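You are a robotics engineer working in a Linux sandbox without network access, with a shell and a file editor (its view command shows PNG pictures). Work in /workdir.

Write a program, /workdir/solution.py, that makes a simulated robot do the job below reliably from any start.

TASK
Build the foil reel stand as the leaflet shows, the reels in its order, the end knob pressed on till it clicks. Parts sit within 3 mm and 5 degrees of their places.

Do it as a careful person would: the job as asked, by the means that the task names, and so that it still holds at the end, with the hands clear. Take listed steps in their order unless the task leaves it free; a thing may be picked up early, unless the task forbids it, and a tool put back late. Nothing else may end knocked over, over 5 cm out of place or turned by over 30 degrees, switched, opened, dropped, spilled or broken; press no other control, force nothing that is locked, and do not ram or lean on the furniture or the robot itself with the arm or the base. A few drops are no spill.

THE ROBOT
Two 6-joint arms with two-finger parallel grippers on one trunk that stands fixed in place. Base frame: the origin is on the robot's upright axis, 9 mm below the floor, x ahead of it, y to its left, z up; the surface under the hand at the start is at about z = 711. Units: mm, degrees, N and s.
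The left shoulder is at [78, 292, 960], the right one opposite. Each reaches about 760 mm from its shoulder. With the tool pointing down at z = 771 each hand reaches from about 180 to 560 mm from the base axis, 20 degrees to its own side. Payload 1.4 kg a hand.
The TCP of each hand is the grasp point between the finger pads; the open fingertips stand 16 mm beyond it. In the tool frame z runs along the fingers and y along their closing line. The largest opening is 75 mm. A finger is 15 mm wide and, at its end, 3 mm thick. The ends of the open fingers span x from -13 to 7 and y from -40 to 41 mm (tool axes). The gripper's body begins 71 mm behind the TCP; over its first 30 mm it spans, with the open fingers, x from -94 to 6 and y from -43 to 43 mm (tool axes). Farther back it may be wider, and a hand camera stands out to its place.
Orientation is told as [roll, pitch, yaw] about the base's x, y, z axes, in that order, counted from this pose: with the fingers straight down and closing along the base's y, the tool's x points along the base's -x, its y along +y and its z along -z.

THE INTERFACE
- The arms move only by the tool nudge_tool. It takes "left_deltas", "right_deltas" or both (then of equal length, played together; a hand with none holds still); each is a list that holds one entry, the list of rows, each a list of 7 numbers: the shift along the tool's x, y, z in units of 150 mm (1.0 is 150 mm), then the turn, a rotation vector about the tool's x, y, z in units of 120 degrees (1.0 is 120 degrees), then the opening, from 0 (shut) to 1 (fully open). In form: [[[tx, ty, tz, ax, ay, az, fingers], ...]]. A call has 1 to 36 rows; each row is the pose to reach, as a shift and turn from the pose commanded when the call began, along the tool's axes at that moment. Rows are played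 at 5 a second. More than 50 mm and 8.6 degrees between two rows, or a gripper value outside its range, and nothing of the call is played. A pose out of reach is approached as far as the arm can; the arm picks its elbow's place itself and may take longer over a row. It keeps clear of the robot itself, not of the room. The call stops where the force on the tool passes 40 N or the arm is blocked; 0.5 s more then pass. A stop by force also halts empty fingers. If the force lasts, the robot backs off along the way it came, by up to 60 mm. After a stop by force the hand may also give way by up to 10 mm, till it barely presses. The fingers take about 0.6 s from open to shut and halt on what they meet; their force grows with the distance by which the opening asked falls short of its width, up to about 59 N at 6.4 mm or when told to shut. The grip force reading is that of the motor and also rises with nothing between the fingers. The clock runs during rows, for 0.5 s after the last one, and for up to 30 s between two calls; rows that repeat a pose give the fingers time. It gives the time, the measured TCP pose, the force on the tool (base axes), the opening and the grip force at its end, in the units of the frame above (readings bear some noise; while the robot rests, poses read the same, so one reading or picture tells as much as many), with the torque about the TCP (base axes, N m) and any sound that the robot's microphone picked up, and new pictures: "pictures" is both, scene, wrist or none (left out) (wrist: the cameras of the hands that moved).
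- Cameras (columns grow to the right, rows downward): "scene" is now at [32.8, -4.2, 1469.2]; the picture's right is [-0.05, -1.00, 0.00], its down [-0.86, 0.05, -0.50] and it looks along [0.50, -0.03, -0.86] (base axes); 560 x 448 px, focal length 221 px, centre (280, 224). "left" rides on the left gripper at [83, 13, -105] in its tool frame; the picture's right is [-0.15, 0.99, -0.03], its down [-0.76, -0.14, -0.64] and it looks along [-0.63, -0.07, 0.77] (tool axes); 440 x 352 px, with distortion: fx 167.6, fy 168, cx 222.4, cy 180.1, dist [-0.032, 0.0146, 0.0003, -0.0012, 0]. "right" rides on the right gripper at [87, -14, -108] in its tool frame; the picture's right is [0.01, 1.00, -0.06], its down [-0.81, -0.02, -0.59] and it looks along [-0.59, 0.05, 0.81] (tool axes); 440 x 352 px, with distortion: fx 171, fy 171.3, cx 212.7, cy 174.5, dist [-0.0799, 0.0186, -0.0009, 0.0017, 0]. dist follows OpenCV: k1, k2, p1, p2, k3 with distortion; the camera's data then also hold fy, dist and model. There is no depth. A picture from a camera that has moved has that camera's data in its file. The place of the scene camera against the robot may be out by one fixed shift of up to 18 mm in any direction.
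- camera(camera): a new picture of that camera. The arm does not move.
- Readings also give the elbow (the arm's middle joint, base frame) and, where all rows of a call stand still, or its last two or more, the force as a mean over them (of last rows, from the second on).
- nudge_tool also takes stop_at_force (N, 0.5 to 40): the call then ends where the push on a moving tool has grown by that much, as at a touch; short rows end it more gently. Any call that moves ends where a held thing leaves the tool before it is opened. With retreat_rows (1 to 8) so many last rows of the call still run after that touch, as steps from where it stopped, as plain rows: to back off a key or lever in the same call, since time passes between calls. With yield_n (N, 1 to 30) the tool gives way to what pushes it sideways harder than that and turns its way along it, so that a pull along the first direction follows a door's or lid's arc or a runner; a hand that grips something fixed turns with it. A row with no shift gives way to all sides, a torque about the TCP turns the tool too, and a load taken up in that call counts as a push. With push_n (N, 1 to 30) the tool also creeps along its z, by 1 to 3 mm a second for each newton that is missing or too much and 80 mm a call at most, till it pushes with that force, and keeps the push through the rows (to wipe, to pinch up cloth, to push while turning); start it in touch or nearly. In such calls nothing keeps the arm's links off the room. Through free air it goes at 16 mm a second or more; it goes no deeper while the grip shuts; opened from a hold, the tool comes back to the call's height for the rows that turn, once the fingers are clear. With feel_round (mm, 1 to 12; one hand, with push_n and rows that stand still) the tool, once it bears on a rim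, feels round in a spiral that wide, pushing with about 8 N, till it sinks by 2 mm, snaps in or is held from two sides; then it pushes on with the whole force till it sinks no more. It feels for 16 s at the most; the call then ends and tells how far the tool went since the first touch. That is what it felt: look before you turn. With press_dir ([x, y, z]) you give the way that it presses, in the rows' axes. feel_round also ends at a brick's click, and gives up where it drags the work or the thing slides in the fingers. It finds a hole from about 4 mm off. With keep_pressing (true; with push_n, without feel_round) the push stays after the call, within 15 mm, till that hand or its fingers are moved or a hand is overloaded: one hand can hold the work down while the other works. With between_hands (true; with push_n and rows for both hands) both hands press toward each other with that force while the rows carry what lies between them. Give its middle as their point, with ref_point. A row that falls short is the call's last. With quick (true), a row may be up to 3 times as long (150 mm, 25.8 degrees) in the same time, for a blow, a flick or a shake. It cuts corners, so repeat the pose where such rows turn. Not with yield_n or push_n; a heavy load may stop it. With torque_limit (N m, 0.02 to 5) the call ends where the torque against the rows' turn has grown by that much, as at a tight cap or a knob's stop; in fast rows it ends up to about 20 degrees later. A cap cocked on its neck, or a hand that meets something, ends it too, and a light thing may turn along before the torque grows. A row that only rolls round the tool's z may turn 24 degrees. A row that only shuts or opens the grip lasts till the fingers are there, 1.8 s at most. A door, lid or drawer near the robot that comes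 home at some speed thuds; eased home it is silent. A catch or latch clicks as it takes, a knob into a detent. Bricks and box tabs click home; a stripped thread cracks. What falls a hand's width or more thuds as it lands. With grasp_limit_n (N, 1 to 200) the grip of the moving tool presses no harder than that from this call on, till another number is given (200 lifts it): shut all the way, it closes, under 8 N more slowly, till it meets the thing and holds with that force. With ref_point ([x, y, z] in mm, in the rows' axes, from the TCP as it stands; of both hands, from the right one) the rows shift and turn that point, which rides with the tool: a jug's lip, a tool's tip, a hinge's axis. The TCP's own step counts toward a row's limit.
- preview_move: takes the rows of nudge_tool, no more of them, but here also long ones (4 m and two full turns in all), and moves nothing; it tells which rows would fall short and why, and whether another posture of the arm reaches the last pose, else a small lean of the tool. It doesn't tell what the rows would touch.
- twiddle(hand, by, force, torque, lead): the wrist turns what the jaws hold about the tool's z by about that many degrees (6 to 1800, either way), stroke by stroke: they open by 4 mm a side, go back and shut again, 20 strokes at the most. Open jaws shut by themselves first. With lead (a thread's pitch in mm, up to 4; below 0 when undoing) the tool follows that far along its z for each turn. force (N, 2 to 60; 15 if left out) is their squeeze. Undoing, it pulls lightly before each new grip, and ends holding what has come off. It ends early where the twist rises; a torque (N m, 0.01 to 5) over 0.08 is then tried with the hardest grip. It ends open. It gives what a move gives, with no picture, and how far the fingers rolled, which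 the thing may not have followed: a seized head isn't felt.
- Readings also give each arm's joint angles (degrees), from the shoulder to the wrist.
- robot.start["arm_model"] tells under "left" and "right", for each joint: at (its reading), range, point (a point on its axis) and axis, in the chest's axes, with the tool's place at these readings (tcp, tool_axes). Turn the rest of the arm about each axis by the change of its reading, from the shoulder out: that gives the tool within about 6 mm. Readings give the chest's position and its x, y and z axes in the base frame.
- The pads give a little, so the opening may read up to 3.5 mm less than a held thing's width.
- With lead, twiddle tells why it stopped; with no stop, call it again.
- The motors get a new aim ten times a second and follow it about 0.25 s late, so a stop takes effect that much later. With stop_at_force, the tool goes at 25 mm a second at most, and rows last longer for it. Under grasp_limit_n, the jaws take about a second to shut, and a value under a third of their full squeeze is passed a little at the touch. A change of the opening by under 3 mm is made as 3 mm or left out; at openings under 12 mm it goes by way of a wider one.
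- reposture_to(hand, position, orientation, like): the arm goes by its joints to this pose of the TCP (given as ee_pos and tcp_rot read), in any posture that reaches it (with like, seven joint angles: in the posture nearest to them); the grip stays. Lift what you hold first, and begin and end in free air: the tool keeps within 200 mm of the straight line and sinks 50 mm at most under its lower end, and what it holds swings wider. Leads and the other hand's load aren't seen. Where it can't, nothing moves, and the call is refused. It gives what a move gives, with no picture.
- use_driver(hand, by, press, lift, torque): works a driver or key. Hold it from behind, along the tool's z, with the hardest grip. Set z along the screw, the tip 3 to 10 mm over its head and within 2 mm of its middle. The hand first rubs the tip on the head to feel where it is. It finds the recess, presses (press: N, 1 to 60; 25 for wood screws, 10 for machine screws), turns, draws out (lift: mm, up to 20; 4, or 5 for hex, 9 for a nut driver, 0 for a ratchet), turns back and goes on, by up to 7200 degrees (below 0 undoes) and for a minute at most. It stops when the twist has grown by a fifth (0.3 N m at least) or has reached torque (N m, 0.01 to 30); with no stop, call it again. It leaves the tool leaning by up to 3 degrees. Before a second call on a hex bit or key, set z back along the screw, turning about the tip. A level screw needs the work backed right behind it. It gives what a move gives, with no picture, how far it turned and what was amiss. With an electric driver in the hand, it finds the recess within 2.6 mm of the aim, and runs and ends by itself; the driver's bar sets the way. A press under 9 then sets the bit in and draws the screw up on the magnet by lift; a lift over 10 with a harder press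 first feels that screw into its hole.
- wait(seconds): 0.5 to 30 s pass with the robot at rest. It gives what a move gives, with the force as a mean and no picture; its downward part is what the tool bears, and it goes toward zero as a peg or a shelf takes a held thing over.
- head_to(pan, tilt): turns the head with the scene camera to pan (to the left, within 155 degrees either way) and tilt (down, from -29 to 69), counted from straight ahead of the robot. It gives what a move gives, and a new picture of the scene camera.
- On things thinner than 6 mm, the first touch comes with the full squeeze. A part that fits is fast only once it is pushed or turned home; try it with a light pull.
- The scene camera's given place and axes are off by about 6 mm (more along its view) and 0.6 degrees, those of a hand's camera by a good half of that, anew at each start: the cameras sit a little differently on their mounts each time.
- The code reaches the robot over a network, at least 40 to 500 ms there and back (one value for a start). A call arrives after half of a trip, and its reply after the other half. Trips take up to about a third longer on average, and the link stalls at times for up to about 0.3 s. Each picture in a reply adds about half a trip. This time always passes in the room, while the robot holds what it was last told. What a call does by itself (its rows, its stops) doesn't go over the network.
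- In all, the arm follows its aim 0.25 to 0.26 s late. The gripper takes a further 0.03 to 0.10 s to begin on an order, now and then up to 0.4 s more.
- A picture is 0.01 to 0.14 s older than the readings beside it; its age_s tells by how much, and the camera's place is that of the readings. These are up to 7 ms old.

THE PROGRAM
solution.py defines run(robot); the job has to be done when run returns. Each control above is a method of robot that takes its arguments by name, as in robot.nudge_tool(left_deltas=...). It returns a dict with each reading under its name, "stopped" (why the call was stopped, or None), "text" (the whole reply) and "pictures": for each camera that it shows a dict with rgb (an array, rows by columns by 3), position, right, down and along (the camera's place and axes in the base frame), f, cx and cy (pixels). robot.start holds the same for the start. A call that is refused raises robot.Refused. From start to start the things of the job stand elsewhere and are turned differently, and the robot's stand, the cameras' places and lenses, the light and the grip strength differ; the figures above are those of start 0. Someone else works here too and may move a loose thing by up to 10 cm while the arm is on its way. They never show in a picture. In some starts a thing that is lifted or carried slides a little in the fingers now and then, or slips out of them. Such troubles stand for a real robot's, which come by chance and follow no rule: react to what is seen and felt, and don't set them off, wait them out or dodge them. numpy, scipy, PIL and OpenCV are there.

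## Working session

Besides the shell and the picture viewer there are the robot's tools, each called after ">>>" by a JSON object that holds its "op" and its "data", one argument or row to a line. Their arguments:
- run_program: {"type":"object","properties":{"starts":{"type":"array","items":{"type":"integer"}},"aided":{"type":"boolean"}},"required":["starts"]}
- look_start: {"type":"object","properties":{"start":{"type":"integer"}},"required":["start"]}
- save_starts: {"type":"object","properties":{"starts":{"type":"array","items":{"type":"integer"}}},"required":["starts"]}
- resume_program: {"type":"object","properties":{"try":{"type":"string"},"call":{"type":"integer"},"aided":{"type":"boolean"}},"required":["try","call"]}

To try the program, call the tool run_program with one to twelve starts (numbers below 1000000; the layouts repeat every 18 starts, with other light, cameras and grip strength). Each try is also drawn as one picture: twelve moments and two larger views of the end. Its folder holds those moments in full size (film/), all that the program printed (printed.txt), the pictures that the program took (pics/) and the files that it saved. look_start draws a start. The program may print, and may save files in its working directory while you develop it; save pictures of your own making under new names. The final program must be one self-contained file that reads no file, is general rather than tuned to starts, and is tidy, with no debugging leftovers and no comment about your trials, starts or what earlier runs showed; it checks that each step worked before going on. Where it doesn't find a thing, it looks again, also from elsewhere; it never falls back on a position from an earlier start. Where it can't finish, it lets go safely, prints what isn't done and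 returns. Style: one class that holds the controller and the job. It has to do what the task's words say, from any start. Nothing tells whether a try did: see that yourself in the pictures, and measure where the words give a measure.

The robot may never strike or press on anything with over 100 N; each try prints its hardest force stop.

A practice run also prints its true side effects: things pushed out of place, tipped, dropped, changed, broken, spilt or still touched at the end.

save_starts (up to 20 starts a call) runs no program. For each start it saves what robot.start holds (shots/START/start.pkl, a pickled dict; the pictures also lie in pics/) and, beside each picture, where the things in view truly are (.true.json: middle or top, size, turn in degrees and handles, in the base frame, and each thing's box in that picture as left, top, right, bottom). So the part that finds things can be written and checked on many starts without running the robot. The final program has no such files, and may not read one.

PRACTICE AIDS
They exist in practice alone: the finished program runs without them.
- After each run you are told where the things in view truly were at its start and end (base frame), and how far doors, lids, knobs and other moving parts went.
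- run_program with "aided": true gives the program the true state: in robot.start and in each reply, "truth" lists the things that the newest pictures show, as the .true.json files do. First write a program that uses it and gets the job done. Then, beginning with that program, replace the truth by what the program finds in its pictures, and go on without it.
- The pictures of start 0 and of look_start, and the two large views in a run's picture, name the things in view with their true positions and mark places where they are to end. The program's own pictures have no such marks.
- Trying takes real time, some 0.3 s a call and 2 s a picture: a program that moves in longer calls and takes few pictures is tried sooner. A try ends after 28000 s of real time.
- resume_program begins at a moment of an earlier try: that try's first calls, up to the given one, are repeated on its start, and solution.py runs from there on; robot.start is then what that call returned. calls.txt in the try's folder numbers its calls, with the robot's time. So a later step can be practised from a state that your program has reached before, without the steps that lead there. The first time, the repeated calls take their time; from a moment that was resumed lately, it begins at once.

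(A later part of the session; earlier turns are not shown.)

```bash
cd /workdir && sed -n 294,308p src/job.py; cat src/kin.py src/cam.py src/parts.py
```

```text
        return fit

    def refit_stand(self, views):
        if not self.refit(self.stand, views, 3, 3, 0.3, 0.1, 0.1, 1.5):
            raise Trouble('the stand is not where it was')

    def refit_held(self, arm, views):
        """Corrects how a part sits in the fingers."""
        fit = self.refit([arm.held], views, 1.5, 0.5, 1.0, 0.5, 1.5, 0.5, axes=tool_of(arm))
        arm.grip = inverse(tool_of(arm)) @ arm.held.pose
        return fit

    def observe(self, arms, target, sight):
        """Looks at a point, as nearly along a line of sight as one of these arms can."""
        options = [(cost, k, q) for k, arm in enumerate(arms) for cost, q in viewpoints(arm, target, unit(sight))]
from itertools import permutations, product
from types import SimpleNamespace

import cv2
import numpy as np
from scipy.spatial import ConvexHull, cKDTree
from scipy.spatial.transform import Rotation

SIDE = {'left': 1.0, 'right': -1.0}
X, Y, Z = np.eye(3)
DOWN = np.diag([-1.0, 1.0, -1.0])
norm, inverse = np.linalg.norm, np.linalg.inv


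# Geometry. Poses are 4 x 4 matrices; most of these functions also take stacks of their arguments.
def unit(v):
    return v / np.maximum(norm(v, axis=-1, keepdims=True), 1e-12)


def skew(v):
    result = np.zeros(v.shape + (3,))
    result[..., 2, 1], result[..., 0, 2], result[..., 1, 0] = v[..., 0], v[..., 1], v[..., 2]
    return result - np.swapaxes(result, -1, -2)


def turn(vector):
    """Rotation matrix of a rotation vector in degrees."""
    vector = np.radians(np.asarray(vector, float))
    angle, cross = norm(vector, axis=-1)[..., None, None], skew(unit(vector))
    return np.eye(3) + np.sin(angle) * cross + (1 - np.cos(angle)) * cross @ cross


def turn_of(matrix):
    """Rotation vector, in degrees, of a rotation matrix or a pose."""
    return Rotation.from_matrix(matrix[..., :3, :3]).as_rotvec(degrees=True)


def pose(place=(0, 0, 0), axes=np.eye(3)):
    result = np.zeros(np.broadcast_shapes(np.shape(place)[:-1], axes.shape[:-2]) + (4, 4))
    result[..., :3, :3], result[..., :3, 3], result[..., 3, 3] = axes, place, 1
    return result


def turned(axis, angles):
    return pose(axes=turn(np.multiply.outer(angles, axis)))


def carry(frame, points):
    points = np.asarray(points, float)
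    place = frame[..., :3, 3]
    return points @ np.swapaxes(frame[..., :3, :3], -1, -2) + (place if points.ndim == 1 else place[..., None, :])


def moved(frame, change):
    """A frame after a shift (mm) and a turn about its own origin (degrees), both in world axes."""
    return pose(frame[..., :3, 3] + change[..., :3], turn(change[..., 3:]) @ frame[..., :3, :3])


def change_to(frame, goal):
    return np.concatenate([goal[..., :3, 3] - frame[..., :3, 3], turn_of(goal @ inverse(frame))], -1)


def lever(arm):
    """Carries a shift and turn over to a point that lies this far off."""
    result = np.eye(6)
    result[:3, 3:] = -np.radians(skew(np.asarray(arm, float)))
    return result


def tool_axes(roll, pitch, yaw):
    return turn(Z * yaw) @ turn(Y * pitch) @ turn(X * roll) @ DOWN


# The arm: six joints, the fixed third reading left out.
SHOULDER_Z = 960.0
WRIST_TO_TCP = np.array([44.0, 0.0, 166.3])
LOW = np.array([-148.0, -88, 22, -88, 2, -118])
HIGH = np.array([173.0, 118, 175, 88, 178, 118])


def chain(hand, q):
    """Joint points, joint axes and the tool's pose at the joint angles q."""
    side = SIDE[hand]
    axes = np.array([-side * Z, Y, Y, Y, side * X, side * Z])
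    links = ([20.0, 0, 0], [0, 0, 264.0], [245.0, 0, 60], [0, 0, -74.0], [0.0, 0, 0], DOWN @ WRIST_TO_TCP)
    turns = turn((q - np.array([0, 0, 90, 90, 90, 0]))[..., None] * axes)
    place, rot = np.zeros(q.shape[:-1] + (3,)) + [60, 300 * side, SHOULDER_Z], np.eye(3)
    points, directions = [], []
    for k, link in enumerate(links):
        rot = rot @ turns[..., k, :, :]
        points.append(place)
        directions.append(rot @ axes[k])
        place = place + rot @ link
    return np.stack(points, -2), np.stack(directions, -2), pose(place, rot @ DOWN)


def forward(hand, q):
    return chain(hand, q)[2]


def jacobian(hand, q):
    """Shift of the TCP (mm) and turn of the tool (degrees) for each degree of each joint."""
    points, axes, tool = chain(hand, q)
    return np.vstack([np.radians(np.cross(axes, tool[:3, 3] - points)).T, axes.T])


def joints_for(hand, tool):
    """Joint angles that give this tool pose; where the arm is too short, the elbow's is out of its range."""
    side = SIDE[hand]
    x, y, z = np.moveaxis(carry(tool, -WRIST_TO_TCP) - [60.0, 300 * side, SHOULDER_Z], -1, 0)
    azimuth, m = np.arctan2(y, x), tool[..., :3, :3] * np.diag(DOWN)
    cos, sin = np.cos(azimuth)[..., None], np.sin(azimuth)[..., None]
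    ahead, aside = cos * m[..., 0, :] + sin * m[..., 1, :], cos * m[..., 1, :] - sin * m[..., 0, :]
    pitch, lean = np.arctan2(ahead[..., 2], m[..., 2, 2]), -np.arcsin(np.clip(aside[..., 2], -1, 1))
    out, up = np.hypot(x, y) - 20 + 74 * np.sin(pitch), z + 74 * np.cos(pitch)
    span, upper, fore = np.hypot(out, up), 264.0, np.hypot(245, 60)
    shoulder = np.arctan2(out, up) - np.arccos(np.clip((span ** 2 + upper ** 2 - fore ** 2) / (2 * span * upper), -1, 1))
    elbow = np.arccos(np.clip((span ** 2 - upper ** 2 - fore ** 2) / (2 * upper * fore), -1, 1)) + np.arctan2(60, 245)
    return np.degrees(np.stack([-side * azimuth, shoulder, elbow, pitch + np.pi - shoulder - elbow, np.pi / 2 + side * lean,
                                side * np.arctan2(aside[..., 0], aside[..., 1])], -1))

# Cameras. A camera's frame has x to the picture's right, y down and z along its view.
def view_of(picture):
    """A picture with its lens and the pose that the robot gives for its camera."""
    u, _, vt = np.linalg.svd(np.array([picture['right'], picture['down'], picture['along']], float).T)
    dist = picture.get('dist')
    view = SimpleNamespace(
        rgb=np.asarray(picture['rgb'], np.float32), given=pose(picture['position'], u @ vt),
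        focal=np.array([picture['f'], picture.get('fy', picture['f'])]), centre=np.array([picture['cx'], picture['cy']]) - 0.5,
        dist=np.zeros(5) if dist is None else np.asarray(dist, float), state=None, hands=[])
    view.pose = view.given.copy()
    view.size = np.array(view.rgb.shape[1::-1])
    corners = rays(view, np.array([[0, 0], [1, 0], [0, 1], [1, 1]]) * view.size)
    view.widest = 1.05 * (corners[:, :2] ** 2).sum(1).max()
    return view


def rays(view, pixels):
    """Directions, in the camera's frame and with z = 1, of these pixels."""
    matrix = np.array([[view.focal[0], 0, view.centre[0]], [0, view.focal[1], view.centre[1]], [0, 0, 1]])
    flat = cv2.undistortPointsIter(np.asarray(pixels, float).reshape(-1, 1, 2), matrix, view.dist, None, None, (1, 20, 0))
    return np.c_[flat.reshape(-1, 2), np.ones(len(flat))]


def pixels_of(view, local):
    """Pixels of points given in the camera's frame; far outside the picture for those out of view."""
    depth = np.maximum(local[..., 2], 1e-3)
    x, y = local[..., 0] / depth, local[..., 1] / depth
    k1, k2, p1, p2, k3 = view.dist
    out = x * x + y * y > view.widest
    x, y = np.where(out, 0, x), np.where(out, 0, y)
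    r = x * x + y * y
    gain = 1 + r * (k1 + r * (k2 + r * k3))
    bent = np.stack([x * gain + 2 * p1 * x * y + p2 * (r + 2 * x * x), y * gain + p1 * (r + 2 * y * y) + 2 * p2 * x * y], -1)
    return np.where(out[..., None], -1000.0, bent * view.focal + view.centre)


def project(view, points):
    return pixels_of(view, carry(inverse(view.pose), points))


def pixel_grid(view, step):
    return np.stack(np.meshgrid(np.arange(0, view.size[0], step), np.arange(0, view.size[1], step)), -1) + (step - 1) / 2


def in_picture(view, pixels, margin=0.0):
    return ((pixels >= margin) & (pixels <= view.size - 1 - margin)).all(-1)


def on_level(camera, directions, height=0.0):
    """Where rays given in a camera's frame meet the level plane at this height."""
    d = directions @ camera[:3, :3].T
    return camera[:3, 3] + d * ((height - camera[2, 3]) / np.minimum(d[..., 2:], -1e-3))


def sample(image, pixels):
    pixels = np.asarray(pixels, np.float32)
    grid = pixels if pixels.ndim == 3 else pixels.reshape(1, -1, 2)
    values = cv2.remap(image, grid[..., 0], grid[..., 1], cv2.INTER_LINEAR, borderMode=cv2.BORDER_REPLICATE)
    return values.reshape(pixels.shape[:-1] + image.shape[2:])


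def from_above(view, low, high, step, height=0.0):
    """The picture laid out on a level plane: colours, where they are seen, and the points."""
    x, y = np.meshgrid(np.arange(low[0], high[0], step), np.arange(low[1], high[1], step), indexing='ij')
    points = np.stack([x, y, np.full(x.shape, height)], -1)
    pixels = project(view, points)
    return sample(view.rgb, pixels), in_picture(view, pixels, 1), points


def blur(image, sigma):
    return cv2.GaussianBlur(image, (0, 0), sigma)


# Models of the parts at full size; a start's parts are these times one scale. In the stand's frame
# x runs from the knob to the spindle's head, z is up, and the green edge lies at -y.
BASE_A, BASE_B, BASE_TOP, STRIPE, STRIPE_LOW = 105.0, 55.0, 20.0, 49.0, 12.0
RAIL_TOP, RAIL_IN, RAIL_OUT, RAIL_END = 30.0, 16.0, 24.0, 64.0
POCKET_X, POCKET_A, POCKET_B = 73.5, 8.8, 20.8
CHEEK_A, CHEEK_B, TENON, CHEEK_TOP, PEG_TOP, PEG_R, HOLE_Z, HOLE_R = 8.0, 28.0, 16.0, 78.0, 96.0, 4.0, 36.5, 6.8
REEL_R, REEL_HALF, CORE_R, BORE_R = 28.0, 15.0, 11.3, 7.5
SHAFT, SHAFT_R, HEAD, HEAD_R, CONE = 180.0, 6.0, 24.0, 13.0, 8.0
KNOB_HALF, KNOB_R, SOCKET_R = 11.0, 13.0, 6.3
BAR_A, BAR_B, BAR_C, EYE_R = 92.0, 13.0, 9.0, 5.0
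SHEET = pose((0, 0, 6), turn(X * 60))
COLOURS = {
    'cloth': (185, 185, 185), 'brown': (112, 82, 62), 'pocket': (42, 30, 20), 'green': (72, 136, 65), 'wood': (198, 176, 126),
    'hole': (80, 65, 42), 'yellow': (215, 196, 130), 'red': (110, 14, 28), 'copper': (130, 58, 18), 'dark': (54, 27, 15),
    'silver': (140, 141, 141), 'core': (130, 98, 66), 'blue': (50, 80, 144), 'socket': (18, 35, 70), 'black': (45, 46, 46),
    'steel': (161, 162, 162), 'hand': (65, 65, 66), 'paper': (222, 222, 205), 'ink': (72, 50, 36)}
MATERIALS = list(COLOURS)
REELS = ('red', 'copper', 'dark', 'silver')


def solid(material, corners, lines=(), rings=(), tube=None, painted=False):
    """A convex body with the edges that show on it; a painted one only colours a surface."""
    corners = np.array(corners, float)
    planes = np.unique(ConvexHull(corners).equations.round(6), axis=0)
    return SimpleNamespace(material=MATERIALS.index(material), corners=corners, planes=planes, lines=list(lines), rings=list(rings),
                           tube=tube, painted=painted, middle=corners.mean(0),
                           radius=norm(corners - corners.mean(0), axis=1).max())


def box(material, xs, ys, zs, painted=False, plain=False):
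    corners = np.array([[x, y, z] for x in xs for y in ys for z in zs], float)
    pairs = [(a, b) for a in range(8) for b in range(a) if a ^ b in (1, 2, 4) and not (painted and (a & b & 1) == 0)]
    return solid(material, corners, [] if plain else [(corners[a], corners[b]) for a, b in pairs], painted=painted)


def circle(centre, axis, radius, count):
    first = unit(np.cross(axis, Y))
    angles = np.arange(count)[:, None] * 2 * np.pi / count
    return centre + radius * (np.cos(angles) * first + np.sin(angles) * np.cross(axis, first))


def rod(material, start, end, radius, end_radius=None, painted=False, rims=(0, 1)):
    ends, radii = np.array([start, end], float), (radius, end_radius or radius)
    axis = unit(ends[1] - ends[0])
    corners = np.vstack([circle(at, axis, r, 32 if radius > 20 else 20) for at, r in zip(ends, radii)])
    return solid(material, corners, rings=[(ends[k], axis, radii[k]) for k in rims], tube=None if painted else (ends, radii), painted=painted)


def bore(material, half, radius, middle=(0, 0, 0), axis=X):
    return rod(material, middle - half * axis, middle + half * axis, radius, painted=True)


def shape_of(kind):
    if kind == 'base':
        shape = [box('brown', (-105, 105), (-BASE_B, BASE_B), (0, BASE_TOP)),
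                 box('green', (-104.9, 104.9), (-BASE_B - 0.05, -STRIPE), (STRIPE_LOW, BASE_TOP + 0.05), True, True)]
        shape[1].lines = [(np.array([-104, -STRIPE, BASE_TOP]), np.array([104, -STRIPE, BASE_TOP]))]
        for s in (-1, 1):
            shape += [box('brown', (-RAIL_END, RAIL_END), (s * RAIL_IN, s * RAIL_OUT), (BASE_TOP, RAIL_TOP)),
                      box('pocket', (s * POCKET_X - POCKET_A, s * POCKET_X + POCKET_A), (-POCKET_B, POCKET_B), (19, BASE_TOP + 0.05), True)]
        return shape
    if kind == 'cheek':
        return [box('wood', (-CHEEK_A, CHEEK_A), (-CHEEK_B, CHEEK_B), (0, CHEEK_TOP)),
                box('wood', (-CHEEK_A, CHEEK_A), (-20, 20), (-TENON, 0)),
                rod('wood', Z * CHEEK_TOP, Z * (PEG_TOP - 3), PEG_R, rims=()),
                rod('wood', Z * (PEG_TOP - 3), Z * PEG_TOP, PEG_R, 2.0, rims=(1,)), bore('hole', CHEEK_A + 0.05, HOLE_R, Z * HOLE_Z)]
    if kind in REELS:
        return [rod(kind, -X * REEL_HALF, X * REEL_HALF, REEL_R), bore('core', REEL_HALF + 0.05, CORE_R), bore('pocket', REEL_HALF + 0.1, BORE_R)]
    if kind == 'spindle':
        return [rod('steel', -X * (SHAFT - CONE), X * 0, SHAFT_R, rims=(1,)), rod('black', X * 0, X * HEAD, HEAD_R),
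                rod('steel', -X * (SHAFT - CONE), -X * SHAFT, SHAFT_R, 2.4, rims=(1,))]
    if kind == 'knob':
        return [rod('blue', -X * KNOB_HALF, X * KNOB_HALF, KNOB_R), rod('socket', X * 0, X * (KNOB_HALF + 0.05), SOCKET_R, painted=True, rims=(1,))]
    if kind == 'bar':
        return [box('yellow', (-BAR_A, BAR_A), (-BAR_B, BAR_B), (-BAR_C, BAR_C))] + [bore('hole', BAR_C + 0.05, EYE_R, X * s * POCKET_X, Z) for s in (-1, 1)]
    if kind == 'leaflet':
        flat = [box('paper', (-215, 215), (0, 308), (-2, 0)), box('ink', (108, 200), (42, 90), (-1, 0.05), True)]
        return [solid(MATERIALS[body.material], carry(SHEET, body.corners), carry(SHEET, body.lines), painted=body.painted) for body in flat]
    if kind == 'trunk':
        return [box('hand', (-70, 165), (-415, 415), (845, 895))]
    if kind == 'cheek rack':
        return [box('black', (-60, 60), (-35, 35), (0, 20))]
    if kind == 'reel rack':
        return [box('black', (-134, 134), (-26, 26), (0, 4))] + [box('black', (-134, 134), (s * 18, s * 26), (4, 12.5)) for s in (-1, 1)]
    if kind == 'knob rack':
        return [box('black', (-16, 16), (-16.5, 16.5), (0, 3))] + [box('black', (-16, 16), (s * 9.5, s * 16.5), (3, 8.5)) for s in (-1, 1)]
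    return [box('black', (-197, 12), (-16, 16), (0, 4))] + [
        box('black', (x - 6, x + 6), (s * 6.5, s * 16), (4, 21)) for x in (-117, -33) for s in (-1, 1)]


def finger_shape(gap, side):
    """One finger in the tool's frame: its pointed end, its middle and its root."""
    def corners(*rows):
        return np.array([[x, side * (gap / 2 + y), z] for z, near, far, thick in rows for x in (near, far) for y in (0, thick)])

    tip, pad, neck, root, heel = (16, 5, -3, 3.2), (-13, 8, -26, 6.5), (-40, 10, -49, 15.5), (-55, 12, -92, 23), (-68, 12, -92, 23)
    return [solid('hand', corners(tip, pad)), solid('hand', corners(pad, neck)), solid('hand', corners(neck, root, heel))]


def hand_shape(gap):
    return finger_shape(gap, 1) + finger_shape(gap, -1) + [
        box('hand', (-94, 3), (-43, 43), (-95, -71), plain=True), box('hand', (-45, 11), (-gap / 2 - 22, 38 - gap / 2), (-76, -63), plain=True),
        solid('hand', rod('hand', (-44, 0, -95), (-44, 0, -200), 31).corners)]


def thing(kind, frame, scale=1.0):
    return SimpleNamespace(kind=kind, pose=frame, scale=scale, shape=shape_of(kind))


def placed(item):
    """The matrix that takes a model's points to the table's frame."""
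    return item.pose @ np.diag([item.scale] * 3 + [1.0])


def cast(items, origin, directions):
    """For each unit ray: the distance to the first surface, its material, and the number of its thing."""
    distance = origin[2] / np.maximum(-directions[:, 2], 1e-6)
    material, owner = np.zeros(len(directions), int), np.full(len(directions), -1)
    for number, item in enumerate(items):
        start, along = carry(inverse(item.pose), origin) / item.scale, directions @ item.pose[:3, :3]
        for body in item.shape:
            offset = body.middle - start
            near = np.nonzero(offset @ offset - (along @ offset) ** 2 < body.radius ** 2)[0]
            if len(near) == 0:
                continue
            rate = along[near] @ body.planes[:, :3].T
            reach = -item.scale * (body.planes[:, :3] @ start + body.planes[:, 3]) / np.where(rate == 0, 1e-12, rate)
            enter, leave = np.where(rate < 0, reach, -np.inf).max(1), np.where(rate >= 0, reach, np.inf).min(1)
            hit = (enter < leave) & (enter > 0) & (enter < distance[near])
            distance[near[hit]], material[near[hit]], owner[near[hit]] = enter[hit], body.material, number
    return distance, material, owner


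def edge_points(item, eye, spacing):
    """Points on a thing's edges and outlines as seen from eye, with the edges' directions."""
    eye = carry(inverse(item.pose), eye) / item.scale
    points, tangents = [], []
    for body in item.shape:
        lines = list(body.lines)
        if body.tube:
            ends, radii = body.tube
            axis = unit(ends[1] - ends[0])
            across = np.cross(axis, eye - ends[0])
            away = norm(across)
            cosine = (radii[0] + (radii[1] - radii[0]) * ((eye - ends[0]) @ axis) / norm(ends[1] - ends[0])) / max(away, 1e-6)
            if abs(cosine) < 0.95:
                outward = [cosine * np.cross(across, axis) / away + s * np.sqrt(1 - cosine ** 2) * across / away for s in (-1, 1)]
                lines += [(ends[0] + radii[0] * out, ends[1] + radii[1] * out) for out in outward]
        for start, end in lines:
            count = max(1, int(norm(end - start) / spacing))
            points.append(start + (np.arange(count)[:, None] + 0.5) / count * (end - start))
            tangents.append(np.tile(unit(end - start), (count, 1)))
        for centre, axis, radius in body.rings:
            points.append(circle(centre, axis, radius, max(8, int(8 * radius / spacing))))
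            tangents.append(np.cross(axis, points[-1] - centre) / radius)
    return carry(placed(item), np.vstack(points)), np.vstack(tangents) @ item.pose[:3, :3].T
```

```bash
cd /workdir && cat src/plan.py src/fit.py
```

```text
# Planning. Hands, arms and what they carry count as balls: x, y, z and radius.
# For each kind of part: the grip's force, its weight (N), how high above it the hand comes and goes,
# and how far it is drawn straight out of its seat.
HANDLING = {'base': (200, 2.8, 55, 25), 'cheek': (200, 0.5, 68, 35), 'spindle': (200, 1.6, 45, 30), 'knob': (200, 0.1, 45, 25),
            'bar': (200, 0.5, 45, 35), **dict.fromkeys(REELS, (15, 0.6, 70, 30))}
HANDLING = {kind: SimpleNamespace(**dict(zip(('force', 'weight', 'hover', 'lift'), row))) for kind, row in HANDLING.items()}
SPARE_OPENING = 15.0
HANDS = {'spindle': ['right'], 'knob': ['left']}
AXIS_Z = BASE_TOP + HOLE_Z
TROUGH_Z = RAIL_TOP + np.sqrt(REEL_R ** 2 - RAIL_IN ** 2)
REEL_PITCH = 32.0
HEAD_X = POCKET_X + CHEEK_A


def hand_balls(gap):
    balls = [(-44, 0, z, 33) for z in (-115, -140, -165)] + [(88, 0, -112, 28), (45, 0, -125, 20), (10, 0, -130, 20)]
    balls += list(product((-82, -63, -44, -25, -6), (-31, -10, 10, 31), [-83], [13])) + list(product(range(-84, 8, 15), range(-30, 31, 15), [-71], [8]))
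    for z in (14.5, 9, 3, -4, -12, -21, -31, -42, -58):
        near, far, radius = (np.interp(-z, (-16, 13, 40, 55), column) for column in ((5, 8, 10, 12), (-3, -26, -49, -92), (1.6, 3.2, 7.5, 11.5)))
        along = np.linspace(far + radius, near - radius, int((near - far) / max(4, 1.6 * radius)))
        balls += list(product(along, (-gap / 2 - radius, gap / 2 + radius), [z], [radius]))
    return np.array(balls, float)


def part_balls(item, spacing=9):
    """Small balls that cover a part's outline, in its own frame."""
    points = np.vstack([edge_points(thing(item.kind, pose(), item.scale), eye, spacing)[0] for eye in (1000 * Y, 1000 * Z)])
    points = points[np.unique(np.round(2 * points / spacing), axis=0, return_index=True)[1]]
    return np.c_[points, np.zeros(len(points))]


def carry_balls(frames, balls):
    centres = carry(frames, balls[..., :3])
    return np.concatenate([centres, np.broadcast_to(balls[..., 3:], centres.shape[:-1] + (1,))], -1)


def arm_balls(arm, q):
    """The balls of an arm, its hand and what that holds, at a stack of joint readings."""
    points, _, tools = chain(arm.hand, q + bend(arm, q, arm.errors))
    shares = np.linspace(0, 1, 6)[:, None]
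    links = np.concatenate([points[:, k, None] * (1 - shares) + points[:, k + 1, None] * shares for k in (1, 2, 3)], 1)[:, 2:]
    foot = mount(arm.hand, arm.errors)
    balls = [np.dstack([carry(foot, links), np.full(links.shape[:2], 42)]), carry_balls(foot @ tools, hand_balls(arm.gap))]
    if arm.held:
        balls.append(carry_balls(foot @ tools @ arm.grip, part_balls(arm.held)))
    return np.concatenate(balls, 1)


def clearance(balls, items, table=True):
    """For each set of balls, its distance to the table and these things, up to 40 mm."""
    flat = balls.reshape(-1, 4)
    least = np.minimum(flat[:, 2] - flat[:, 3], 40) if table else np.full(len(flat), 40.0)
    for item in items:
        local = carry(inverse(placed(item)), flat[:, :3])
        corners = np.vstack([body.corners for body in item.shape])
        near = np.nonzero(np.maximum(corners.min(0) - local, local - corners.max(0)).max(1) * item.scale - flat[:, 3] < least)[0]
        for body in item.shape:
            if not body.painted:
                apart = (local[near] @ body.planes[:, :3].T + body.planes[:, 3]).max(1) * item.scale - flat[near, 3]
                least[near] = np.minimum(least[near], apart)
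    return least.reshape(balls.shape[:-1]).min(-1)


def balls_apart(balls, others):
    """For each set of balls, its distance to one other set."""
    distance, nearest = cKDTree(others[:, :3]).query(balls[..., :3], k=4)
    return (distance - others[nearest, 3] - balls[..., 3:]).min((-1, -2))


def tool_of(arm):
    return true_poses(arm, arm.errors)[0]


def hand_of(arm):
    return SimpleNamespace(kind='hand', pose=tool_of(arm), scale=1.0, shape=hand_shape(arm.gap))


def readings_for(arm, tools):
    """The joint readings at which the tool truly has these poses over the table."""
    true = joints_for(arm.hand, inverse(mount(arm.hand, arm.errors)) @ tools)
    return true - bend(arm, true - bend(arm, true, arm.errors), arm.errors)


def strain(arm, tools):
    """A cost that grows as the joints near their limits."""
    q = joints_for(arm.hand, inverse(mount(arm.hand, arm.errors)) @ tools) - arm.errors[:6]
    margin = np.minimum(q - LOW, HIGH - q) - 5
    return np.where(margin.min(-1) > 0, 2 * np.exp(-np.abs(margin) / 10).sum(-1), np.inf)


def crowding(room, least=-0.5):
    """A cost that grows as the clearance shrinks."""
    return np.where(room > least, 2 * np.exp(-np.abs(room - least) / 2.5), np.inf)


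def raised(frames, height):
    return pose(Z * height) @ frames


def level(frame):
    """A round part's frame, rolled about its own axis until its z points up."""
    return frame @ turned(X, np.degrees(np.arctan2(-frame[2, 1], frame[2, 2])))


def likenesses(kind):
    """The turns that leave a part looking the same, with a cost for each."""
    rolls = (0, -12, 12, -24, 24) if kind in (*REELS, 'knob', 'spindle') else [0]
    pairs = np.array(list(product(rolls, [0] if kind in ('base', 'knob', 'spindle') else [0, 180])))
    return turned(X, pairs[:, 0]) @ turned(Z, pairs[:, 1]), (pairs[:, 0] / 30) ** 2


def grasps(item):
    """The ways to hold a part: the tool's poses in its frame, the widths that are gripped, and their costs."""
    rows = [((0, 0, 5), 0, pitch, 2 * REEL_R, abs(pitch + 10) / 100) for pitch in (20, 10, 0, -10, -20, -30, -40)]
    if item.kind == 'base':
        wall = BASE_A - POCKET_X - POCKET_A
        rows = [((x, 0, BASE_TOP + 18.5), yaw, pitch, 2 * RAIL_OUT, abs(pitch + 15) / 100 + abs(x) / 20)
                for x, yaw, pitch in product((0, -20, 20), (0, 180), (15, 0, -15, -30))]
        rows += [((s * (BASE_A - wall / 2), 0, BASE_TOP + 3), yaw, pitch, wall, 1.5) for s, yaw, pitch in product((-1, 1), (-90, 90), (-10, -25, -40))]
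    if item.kind == 'bar':
        rows = [((x, 0, 10.5), 0, pitch, 2 * BAR_B, abs(pitch + 15) / 100 + abs(x) / 30)
                for x, pitch in product((0, -25, 25, -50, 50), (25, 10, 0, -15, -30, -42))]
    if item.kind == 'cheek':
        rows = [((0, 0, 60), 90, pitch, 2 * CHEEK_A, abs(pitch + 15) / 100) for pitch in (25, 10, -5, -15, -25, -35, -48)]
    if item.kind == 'spindle':
        rows = [((18.5, 0, 5), 180, pitch, 2 * HEAD_R, (pitch + 70) / 50) for pitch in (-38, -45)]
        rows += [((16.5, 0, 5), 0, pitch, 2 * HEAD_R, (32 - pitch) / 50) for pitch in (12, 22, 32)]
    if item.kind == 'knob':
        rows = [((-8, 0, 8.5), 0, pitch, 2 * KNOB_R, (pitch + 45) / 50) for pitch in (-30, -38, -45)]
    return SimpleNamespace(tools=np.array([pose(np.multiply(at, item.scale), tool_axes(0, pitch, yaw)) for at, yaw, pitch, _, _ in rows]),
                           widths=np.array([row[3] * item.scale for row in rows]), costs=np.array([row[4] for row in rows]))


def pinched(grip, planned):
    """A part's pose in the tool's frame once the pads have squared it as in the planned grip."""
    return moved(pose(), change_to(pose(), grip @ inverse(planned)) * [1, 0, 1, 0, 1, 0]) @ planned


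def viewpoints(arm, target, sight):
    """Postures, with their costs, in which the hand's camera has a point in plain view."""
    rows = np.array(list(product((-35, 0, 35), (-65, -50, -30, -10, 10), range(-150, 151, 25), (170, 210, 260))))
    axes = turn(np.outer(rows[:, 2], Z)) @ turn(np.outer(rows[:, 1], Y)) @ turn(np.outer(rows[:, 0], X)) @ DOWN
    lines = axes @ unit(np.array([-0.35, 0, 0.94]))
    tools = pose(target - rows[:, 3:] * lines - axes @ arm.eye[:3, 3], axes)
    costs = strain(arm, tools) + 12 * (1 - lines @ sight) + rows[:, 3] / 80
    return zip(costs[costs < 12], readings_for(arm, tools[costs < 12]))


def seats(order, scale):
    """For each step, the part's name and its poses in the stand's frame: seated, and two on its way in."""
    steps = [('base', 0, 0, 20 * Z, 40 * Z)] + [(f'cheek {k}', s * POCKET_X, BASE_TOP, 20 * Z, 45 * Z) for k, s in ((1, 1), (2, -1))]
    steps += [(order[k], x, TROUGH_Z, aside * X + 4 * Z, aside * X + 105 * Z) for k, x, aside in ((0, -48.5, 7), (3, 49.3, -7), (2, 17.5, -6), (1, -15.5, 0))]
    steps += [('spindle', HEAD_X, AXIS_Z, 100 * X, (SHAFT + 20) * X), ('knob', -HEAD_X - KNOB_HALF - 1, AXIS_Z, -30 * X, 35 * (Z - X)),
              ('bar', 0, BASE_TOP + CHEEK_TOP + BAR_C, 20 * Z, 40 * Z)]
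    return [(name, pose(scale * (np.array([x, 0, z]) + [0 * Z, near, far]))) for name, x, z, near, far in steps]


def grasp_balls(width):
    return np.vstack([hand_balls(width + SPARE_OPENING), hand_balls(width + 3)])


def hold_costs(arm, item, frames, obstacles):
    """For each of a part's likenesses and each grasp, the cost of holding it at all these frames."""
    (turns, costs), holds = likenesses(item.kind), grasps(item)
    tools = frames[:, None, None] @ turns[:, None] @ holds.tools
    costs = costs[:, None] + holds.costs / 2 + (strain(arm, tools).max(0) if arm else 0)
    within = np.isfinite(costs)
    if within.any():
        balls = carry_balls(tools[:, within], np.array([grasp_balls(width) for width in holds.widths])[np.nonzero(within)[1]])
        costs[within] += crowding(clearance(balls, [other for other in obstacles if other is not item]).min(0))
        costs[within] += crowding(clearance(balls, [other for other in obstacles if other.kind in ('trunk', 'leaflet')], False).min(0), 12)
    return costs


def pick_costs(arm, item, frame, obstacles):
    return hold_costs(arm, item, np.array([frame, raised(frame, HANDLING[item.kind].hover)]), obstacles)


def free_places(item, obstacles, depth, yaws):
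    """Poses on the table at which a thing has room, and their costs."""
    rows = np.array(list(product(range(240, 620, 20), range(-440, 441, 20), [item.pose[2, 3]], yaws)))
    places = pose(rows[:, :3]) @ turned(Z, rows[:, 3])
    outline = carry_balls(places, part_balls(item, 25))
    inside = sample(depth, (outline[..., 1::-1] - GRID[0, 0, ::-1]) / CELL).min(1)
    costs = crowding(np.minimum(clearance(outline, [other for other in obstacles if other is not item], False), inside) / 3, 4)
    return places[np.isfinite(costs)], costs[np.isfinite(costs)]


def move_costs(arms, item, start, places, obstacles):
    """For each place, the cost of bringing a thing there from its start in one grip."""
    holds, least = likenesses(item.kind)[0][:, None] @ grasps(item).tools, np.full(len(places), np.inf)
    for arm in arms.values():
        picks = pick_costs(arm, item, start, obstacles).min(0)
        for g in np.nonzero(np.isfinite(picks))[0]:
            tools = places[:, None] @ holds[:, g]
            least = np.minimum(least, picks[g] + np.maximum(strain(arm, tools), strain(arm, raised(tools, 55))).min(1))
    return least


def choose_site(arms, things, steps, depth):
    """The cost and the base's pose at which all these steps are easiest."""
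    base = things['base']
    sites, totals = free_places(base, things.values(), depth, range(-130, -49, 10))
    totals = np.r_[0, totals + 1 + np.minimum(move_costs(arms, base, base.pose, sites, things.values()), 3)]
    sites = np.concatenate([base.pose[None], sites])
    built, waiting, choices = [thing('base', pose(), base.scale)], [item for item in things.values() if item is not base], []
    for name, frames in steps:
        item = things[name]
        waiting, turns, holds = [other for other in waiting if other is not item], likenesses(item.kind)[0], grasps(item)
        tools = frames[::2, None, None] @ turns[:, None] @ holds.tools
        own, options = hold_costs(None, item, frames, built), []
        for arm in [arms[hand] for hand in HANDS.get(item.kind, SIDE)]:
            picks = pick_costs(arm, item, item.pose, waiting)
            options += [(own[k, g] + picks[:, g].min() + strain(arm, sites[:, None] @ tools[:, k, g]).max(1), tools[:, k, g],
                         item.pose @ turns[picks[:, g].argmin()] @ holds.tools[g]) for k, g in np.argwhere(np.isfinite(own + picks.min(0)))]
        costs = np.array([option[0] for option in options] or [np.full(len(sites), np.inf)])
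        totals = totals + costs.min(0)
        choices.append((grasp_balls(holds.widths[0]), options, costs, list(built), waiting))
        built.append(thing(item.kind, frames[0], base.scale))
    for index in np.argsort(totals)[:np.isfinite(totals).sum()]:
        for balls, options, costs, built, waiting in choices:
            _, tools, pick = options[costs[:, index].argmin()]
            if min(clearance(carry_balls(sites[index] @ tools, balls), waiting, False).min(),
                   clearance(carry_balls(inverse(sites[index]) @ pick, balls), built, False)) < 14:
                break
        else:
            TRACE.append([c[2][:, index].min() for c in choices])
            return totals[index], sites[index]
    return np.inf, None

TRACE=[]

# Fitting models to pictures by their edges. Brightness counts less than hue, as the cloth is spotted in grey.
OPPONENT = np.array([[0.2, 0.2, 0.2], [0.8, -0.8, 0], [0.45, 0.45, -0.9]], np.float32)
PALETTE = np.array(list(COLOURS.values()), float)
STEP = 0.5


def balance(view):
    """Evens out a picture's light and colour cast by the cloth between its spots."""
    white = np.percentile(view.rgb, 85, axis=(0, 1)) + 1
    if len(view.spots) > 5:
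        between = on_level(view.pose, view.spots)[:, None] + circle(np.zeros(3), Z, 12.5, 9)
        colours = np.median(sample(view.rgb, project(view, between)), 1) + 1
        unclipped = colours[colours.max(1) <= max(245, np.percentile(colours.max(1), 20))]
        nearness = 1 / (1 + (norm(pixel_grid(view, 8)[:, :, None] - pixels_of(view, view.spots), axis=3) / 30) ** 2) ** 2
        light = cv2.resize(nearness @ colours.mean(1) / nearness.sum(2), view.rgb.shape[1::-1])
        white = np.median(unclipped / unclipped.mean(1, keepdims=True), 0) * light[..., None]
    view.even = view.rgb * (185 / white).astype(np.float32)
    view.opponent, view.likeness = blur(view.even @ OPPONENT.T, 0.6), {}


def edge_probes(view, items, others, reach):
    """Visible edge points of some things, and how much each offset across the edge looks like it."""
    eye = view.pose[:3, 3]
    found = [edge_points(item, eye, max(2.0, 2.2 * norm(item.pose[:3, 3] - eye) / view.focal[0])) for item in items]
    points, tangents = (np.vstack(column) for column in zip(*found))
    pixels = project(view, points)
    along = project(view, points + 0.1 * tangents) - pixels
    size = norm(along, axis=1) * 10 * norm(points - eye, axis=1) / view.focal[0]
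    keep = in_picture(view, pixels, 3) & (size > 0.1) & (points[:, 2] > -1)
    if keep.sum() < 4:
        return None
    points, pixels, along, size = points[keep], pixels[keep], unit(along[keep]), size[keep]
    normals = along[:, ::-1] * [1, -1]
    beside = pixels + np.array([-0.35, 0.35, -1.8, 1.8, -4, 4])[:, None, None] * normals
    distance, material, _ = (a.reshape(6, -1) for a in cast(items + others, eye, unit(rays(view, beside)) @ view.pose[:3, :3].T))
    colours = (PALETTE @ OPPONENT.T)[material]
    jump = colours[1] - colours[0]
    keep = distance[:2].min(0) > norm(points - eye, axis=1) * 0.97
    keep &= (material[0] == material[2]) & (material[1] == material[3]) & (material[0] != material[1])
    if items[0].kind != 'hand':
        keep &= (material != MATERIALS.index('hand'))[:4].all(0) | (material[:2] == MATERIALS.index('hand')).any(0)
    if keep.sum() < 4:
        return None
    points, pixels, along, normals, jump, size, material = (a[keep] for a in (points, pixels, along, normals, jump, size, material.T))
    offsets = np.arange(-reach - 1, reach + 1.01, STEP)
    line = pixels[:, None] + offsets[:, None] * normals[:, None]
    profile = sum(sample(view.opponent, line + shift * along[:, None]) for shift in (-0.9, 0, 0.9)) / 3
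    slope = profile[:, 2:] - profile[:, :-2]
    # Where hue differs, light and shade may turn the step in brightness either way.
    hued = norm(jump[:, 1:], axis=1) > 25
    vague = ~hued & (norm(jump, axis=1) < 35)
    signed = np.einsum('nkc,nc->nk', slope, unit(jump * np.where(hued[:, None], [0.3, 1, 1], 1)))
    response = np.where(vague[:, None], norm(slope, axis=2), np.maximum(signed, 0))
    strength = response / (response + np.maximum(0.07 * norm(jump, axis=1, keepdims=True), 4))
    peak = np.zeros(response.shape, bool)
    peak[:, 1:-1] = (response[:, 1:-1] > response[:, :-2]) & (response[:, 1:-1] >= response[:, 2:]) & (strength[:, 1:-1] > 0.3)
    before, after = np.roll(response, 1, 1), np.roll(response, -1, 1)
    at = offsets[1:-1] + STEP * np.clip((after - before) / (2 * np.maximum(2 * response - before - after, 1e-6)), -1, 1)
    by_point = np.stack([((project(view, points + 0.1 * axis) - pixels) * normals).sum(1) * 10 for axis in (X, Y, Z)], 1)
    return dict(points=points, by_point=by_point, strength=strength, merit=strength * peak, at=at, pixels=pixels, normals=normals,
                weight=np.minimum(size, 1) * np.where(vague, 0.3, 1))


def best_guess(slope, probes, spread):
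    """The change of pose, drawn from this spread, that puts the most edges where the pictures have them."""
    draws = np.random.default_rng(0).standard_normal((400, len(spread)))
    strength, middle, mean = probes['strength'], probes['strength'].shape[1] // 2, np.zeros(len(spread))
    for width in (3.0, 2.0, 1.0, 0.6):
        smooth = np.pad(cv2.GaussianBlur(strength ** 2, (15, 1), width), ((0, 0), (1, 1)))
        tries = np.vstack([mean, mean + draws @ np.linalg.cholesky(spread).T])
        column = np.clip(np.rint(slope @ tries.T / STEP).astype(int) + middle + 1, 0, smooth.shape[1] - 1)
        best = tries[np.argsort(-probes['weight'] @ np.take_along_axis(smooth, column, 1))[:16]]
        mean, spread = best[0], np.cov(best.T) + 0.05 * spread
    return mean


def fit_things(views, items, others, spread, scale_spread=1e-3):
    """Moves some things, as one body, onto their edges in the views.

    spread is the covariance of the first thing's shift and turn. Gives the share of the edge points
    that are borne out, their number, and the covariance that is left.
    """
    prior = np.diag(np.r_[np.full(6, 1e-6), scale_spread ** 2])
    prior[:6, :6] += spread
    total, result = np.zeros(7), SimpleNamespace(share=0.0, count=0, spread=spread, change=np.zeros(6))
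    for reach, width in ((14, 1.0), (6, 0.15), (3, 0), (3, 0)):
        found = [p for p in (edge_probes(view, items, others + view.hands, reach) for view in views) if p]
        if not found:
            break
        probes = {key: np.concatenate([p[key] for p in found]) for key in found[0]}
        origin, by_point, rows = items[0].pose[:3, 3].copy(), probes['by_point'], np.arange(len(probes['at']))
        slope = np.c_[by_point, np.radians(np.cross(probes['points'] - origin, by_point)),
                      ((probes['points'] - origin * [1, 1, 0]) * by_point).sum(1) / 100]
        change = best_guess(slope, probes, prior * width) if width else np.zeros(7)
        for gate in (1.5, 1.0, 0.7, 0.5):
            apart = probes['at'] - (slope @ change)[:, None]
            merit = probes['merit'] ** 2 / (1 + (apart / gate / 1.5) ** 2) ** 2
            pick = merit.argmax(1)
            weight = probes['weight'] * merit[rows, pick] / 0.45 ** 2
            firmness = slope.T @ (slope * weight[:, None]) + inverse(prior)
            change = np.linalg.solve(firmness, slope.T @ (weight * probes['at'][rows, pick]) - np.linalg.solve(prior, total))
        total += change
        motion = moved(pose(origin), change[:6]) @ pose(-origin)
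        for item in items:
            item.pose = motion @ moved(item.pose, np.r_[(item.pose[:3, 3] - origin * [1, 1, 0]) * change[6] / 100, 0, 0, 0])
            item.scale *= 1 + change[6] / 100
        borne = (np.abs(apart[rows, pick]) < 0.9) & (probes['merit'][rows, pick] > 0.4)
        result = SimpleNamespace(share=np.average(borne, weights=probes['weight']), count=probes['weight'].sum(),
                                 spread=inverse(firmness)[:6, :6], change=total[:6], probes=probes, apart=apart[rows, pick], borne=borne)
    return result


def spread_of(*deviations, axes=None):
    """A pose's covariance from six deviations along these axes."""
    basis = np.kron(np.eye(2), np.eye(3) if axes is None else axes[:3, :3])
    return basis @ np.diag(np.square(deviations)) @ basis.T
```

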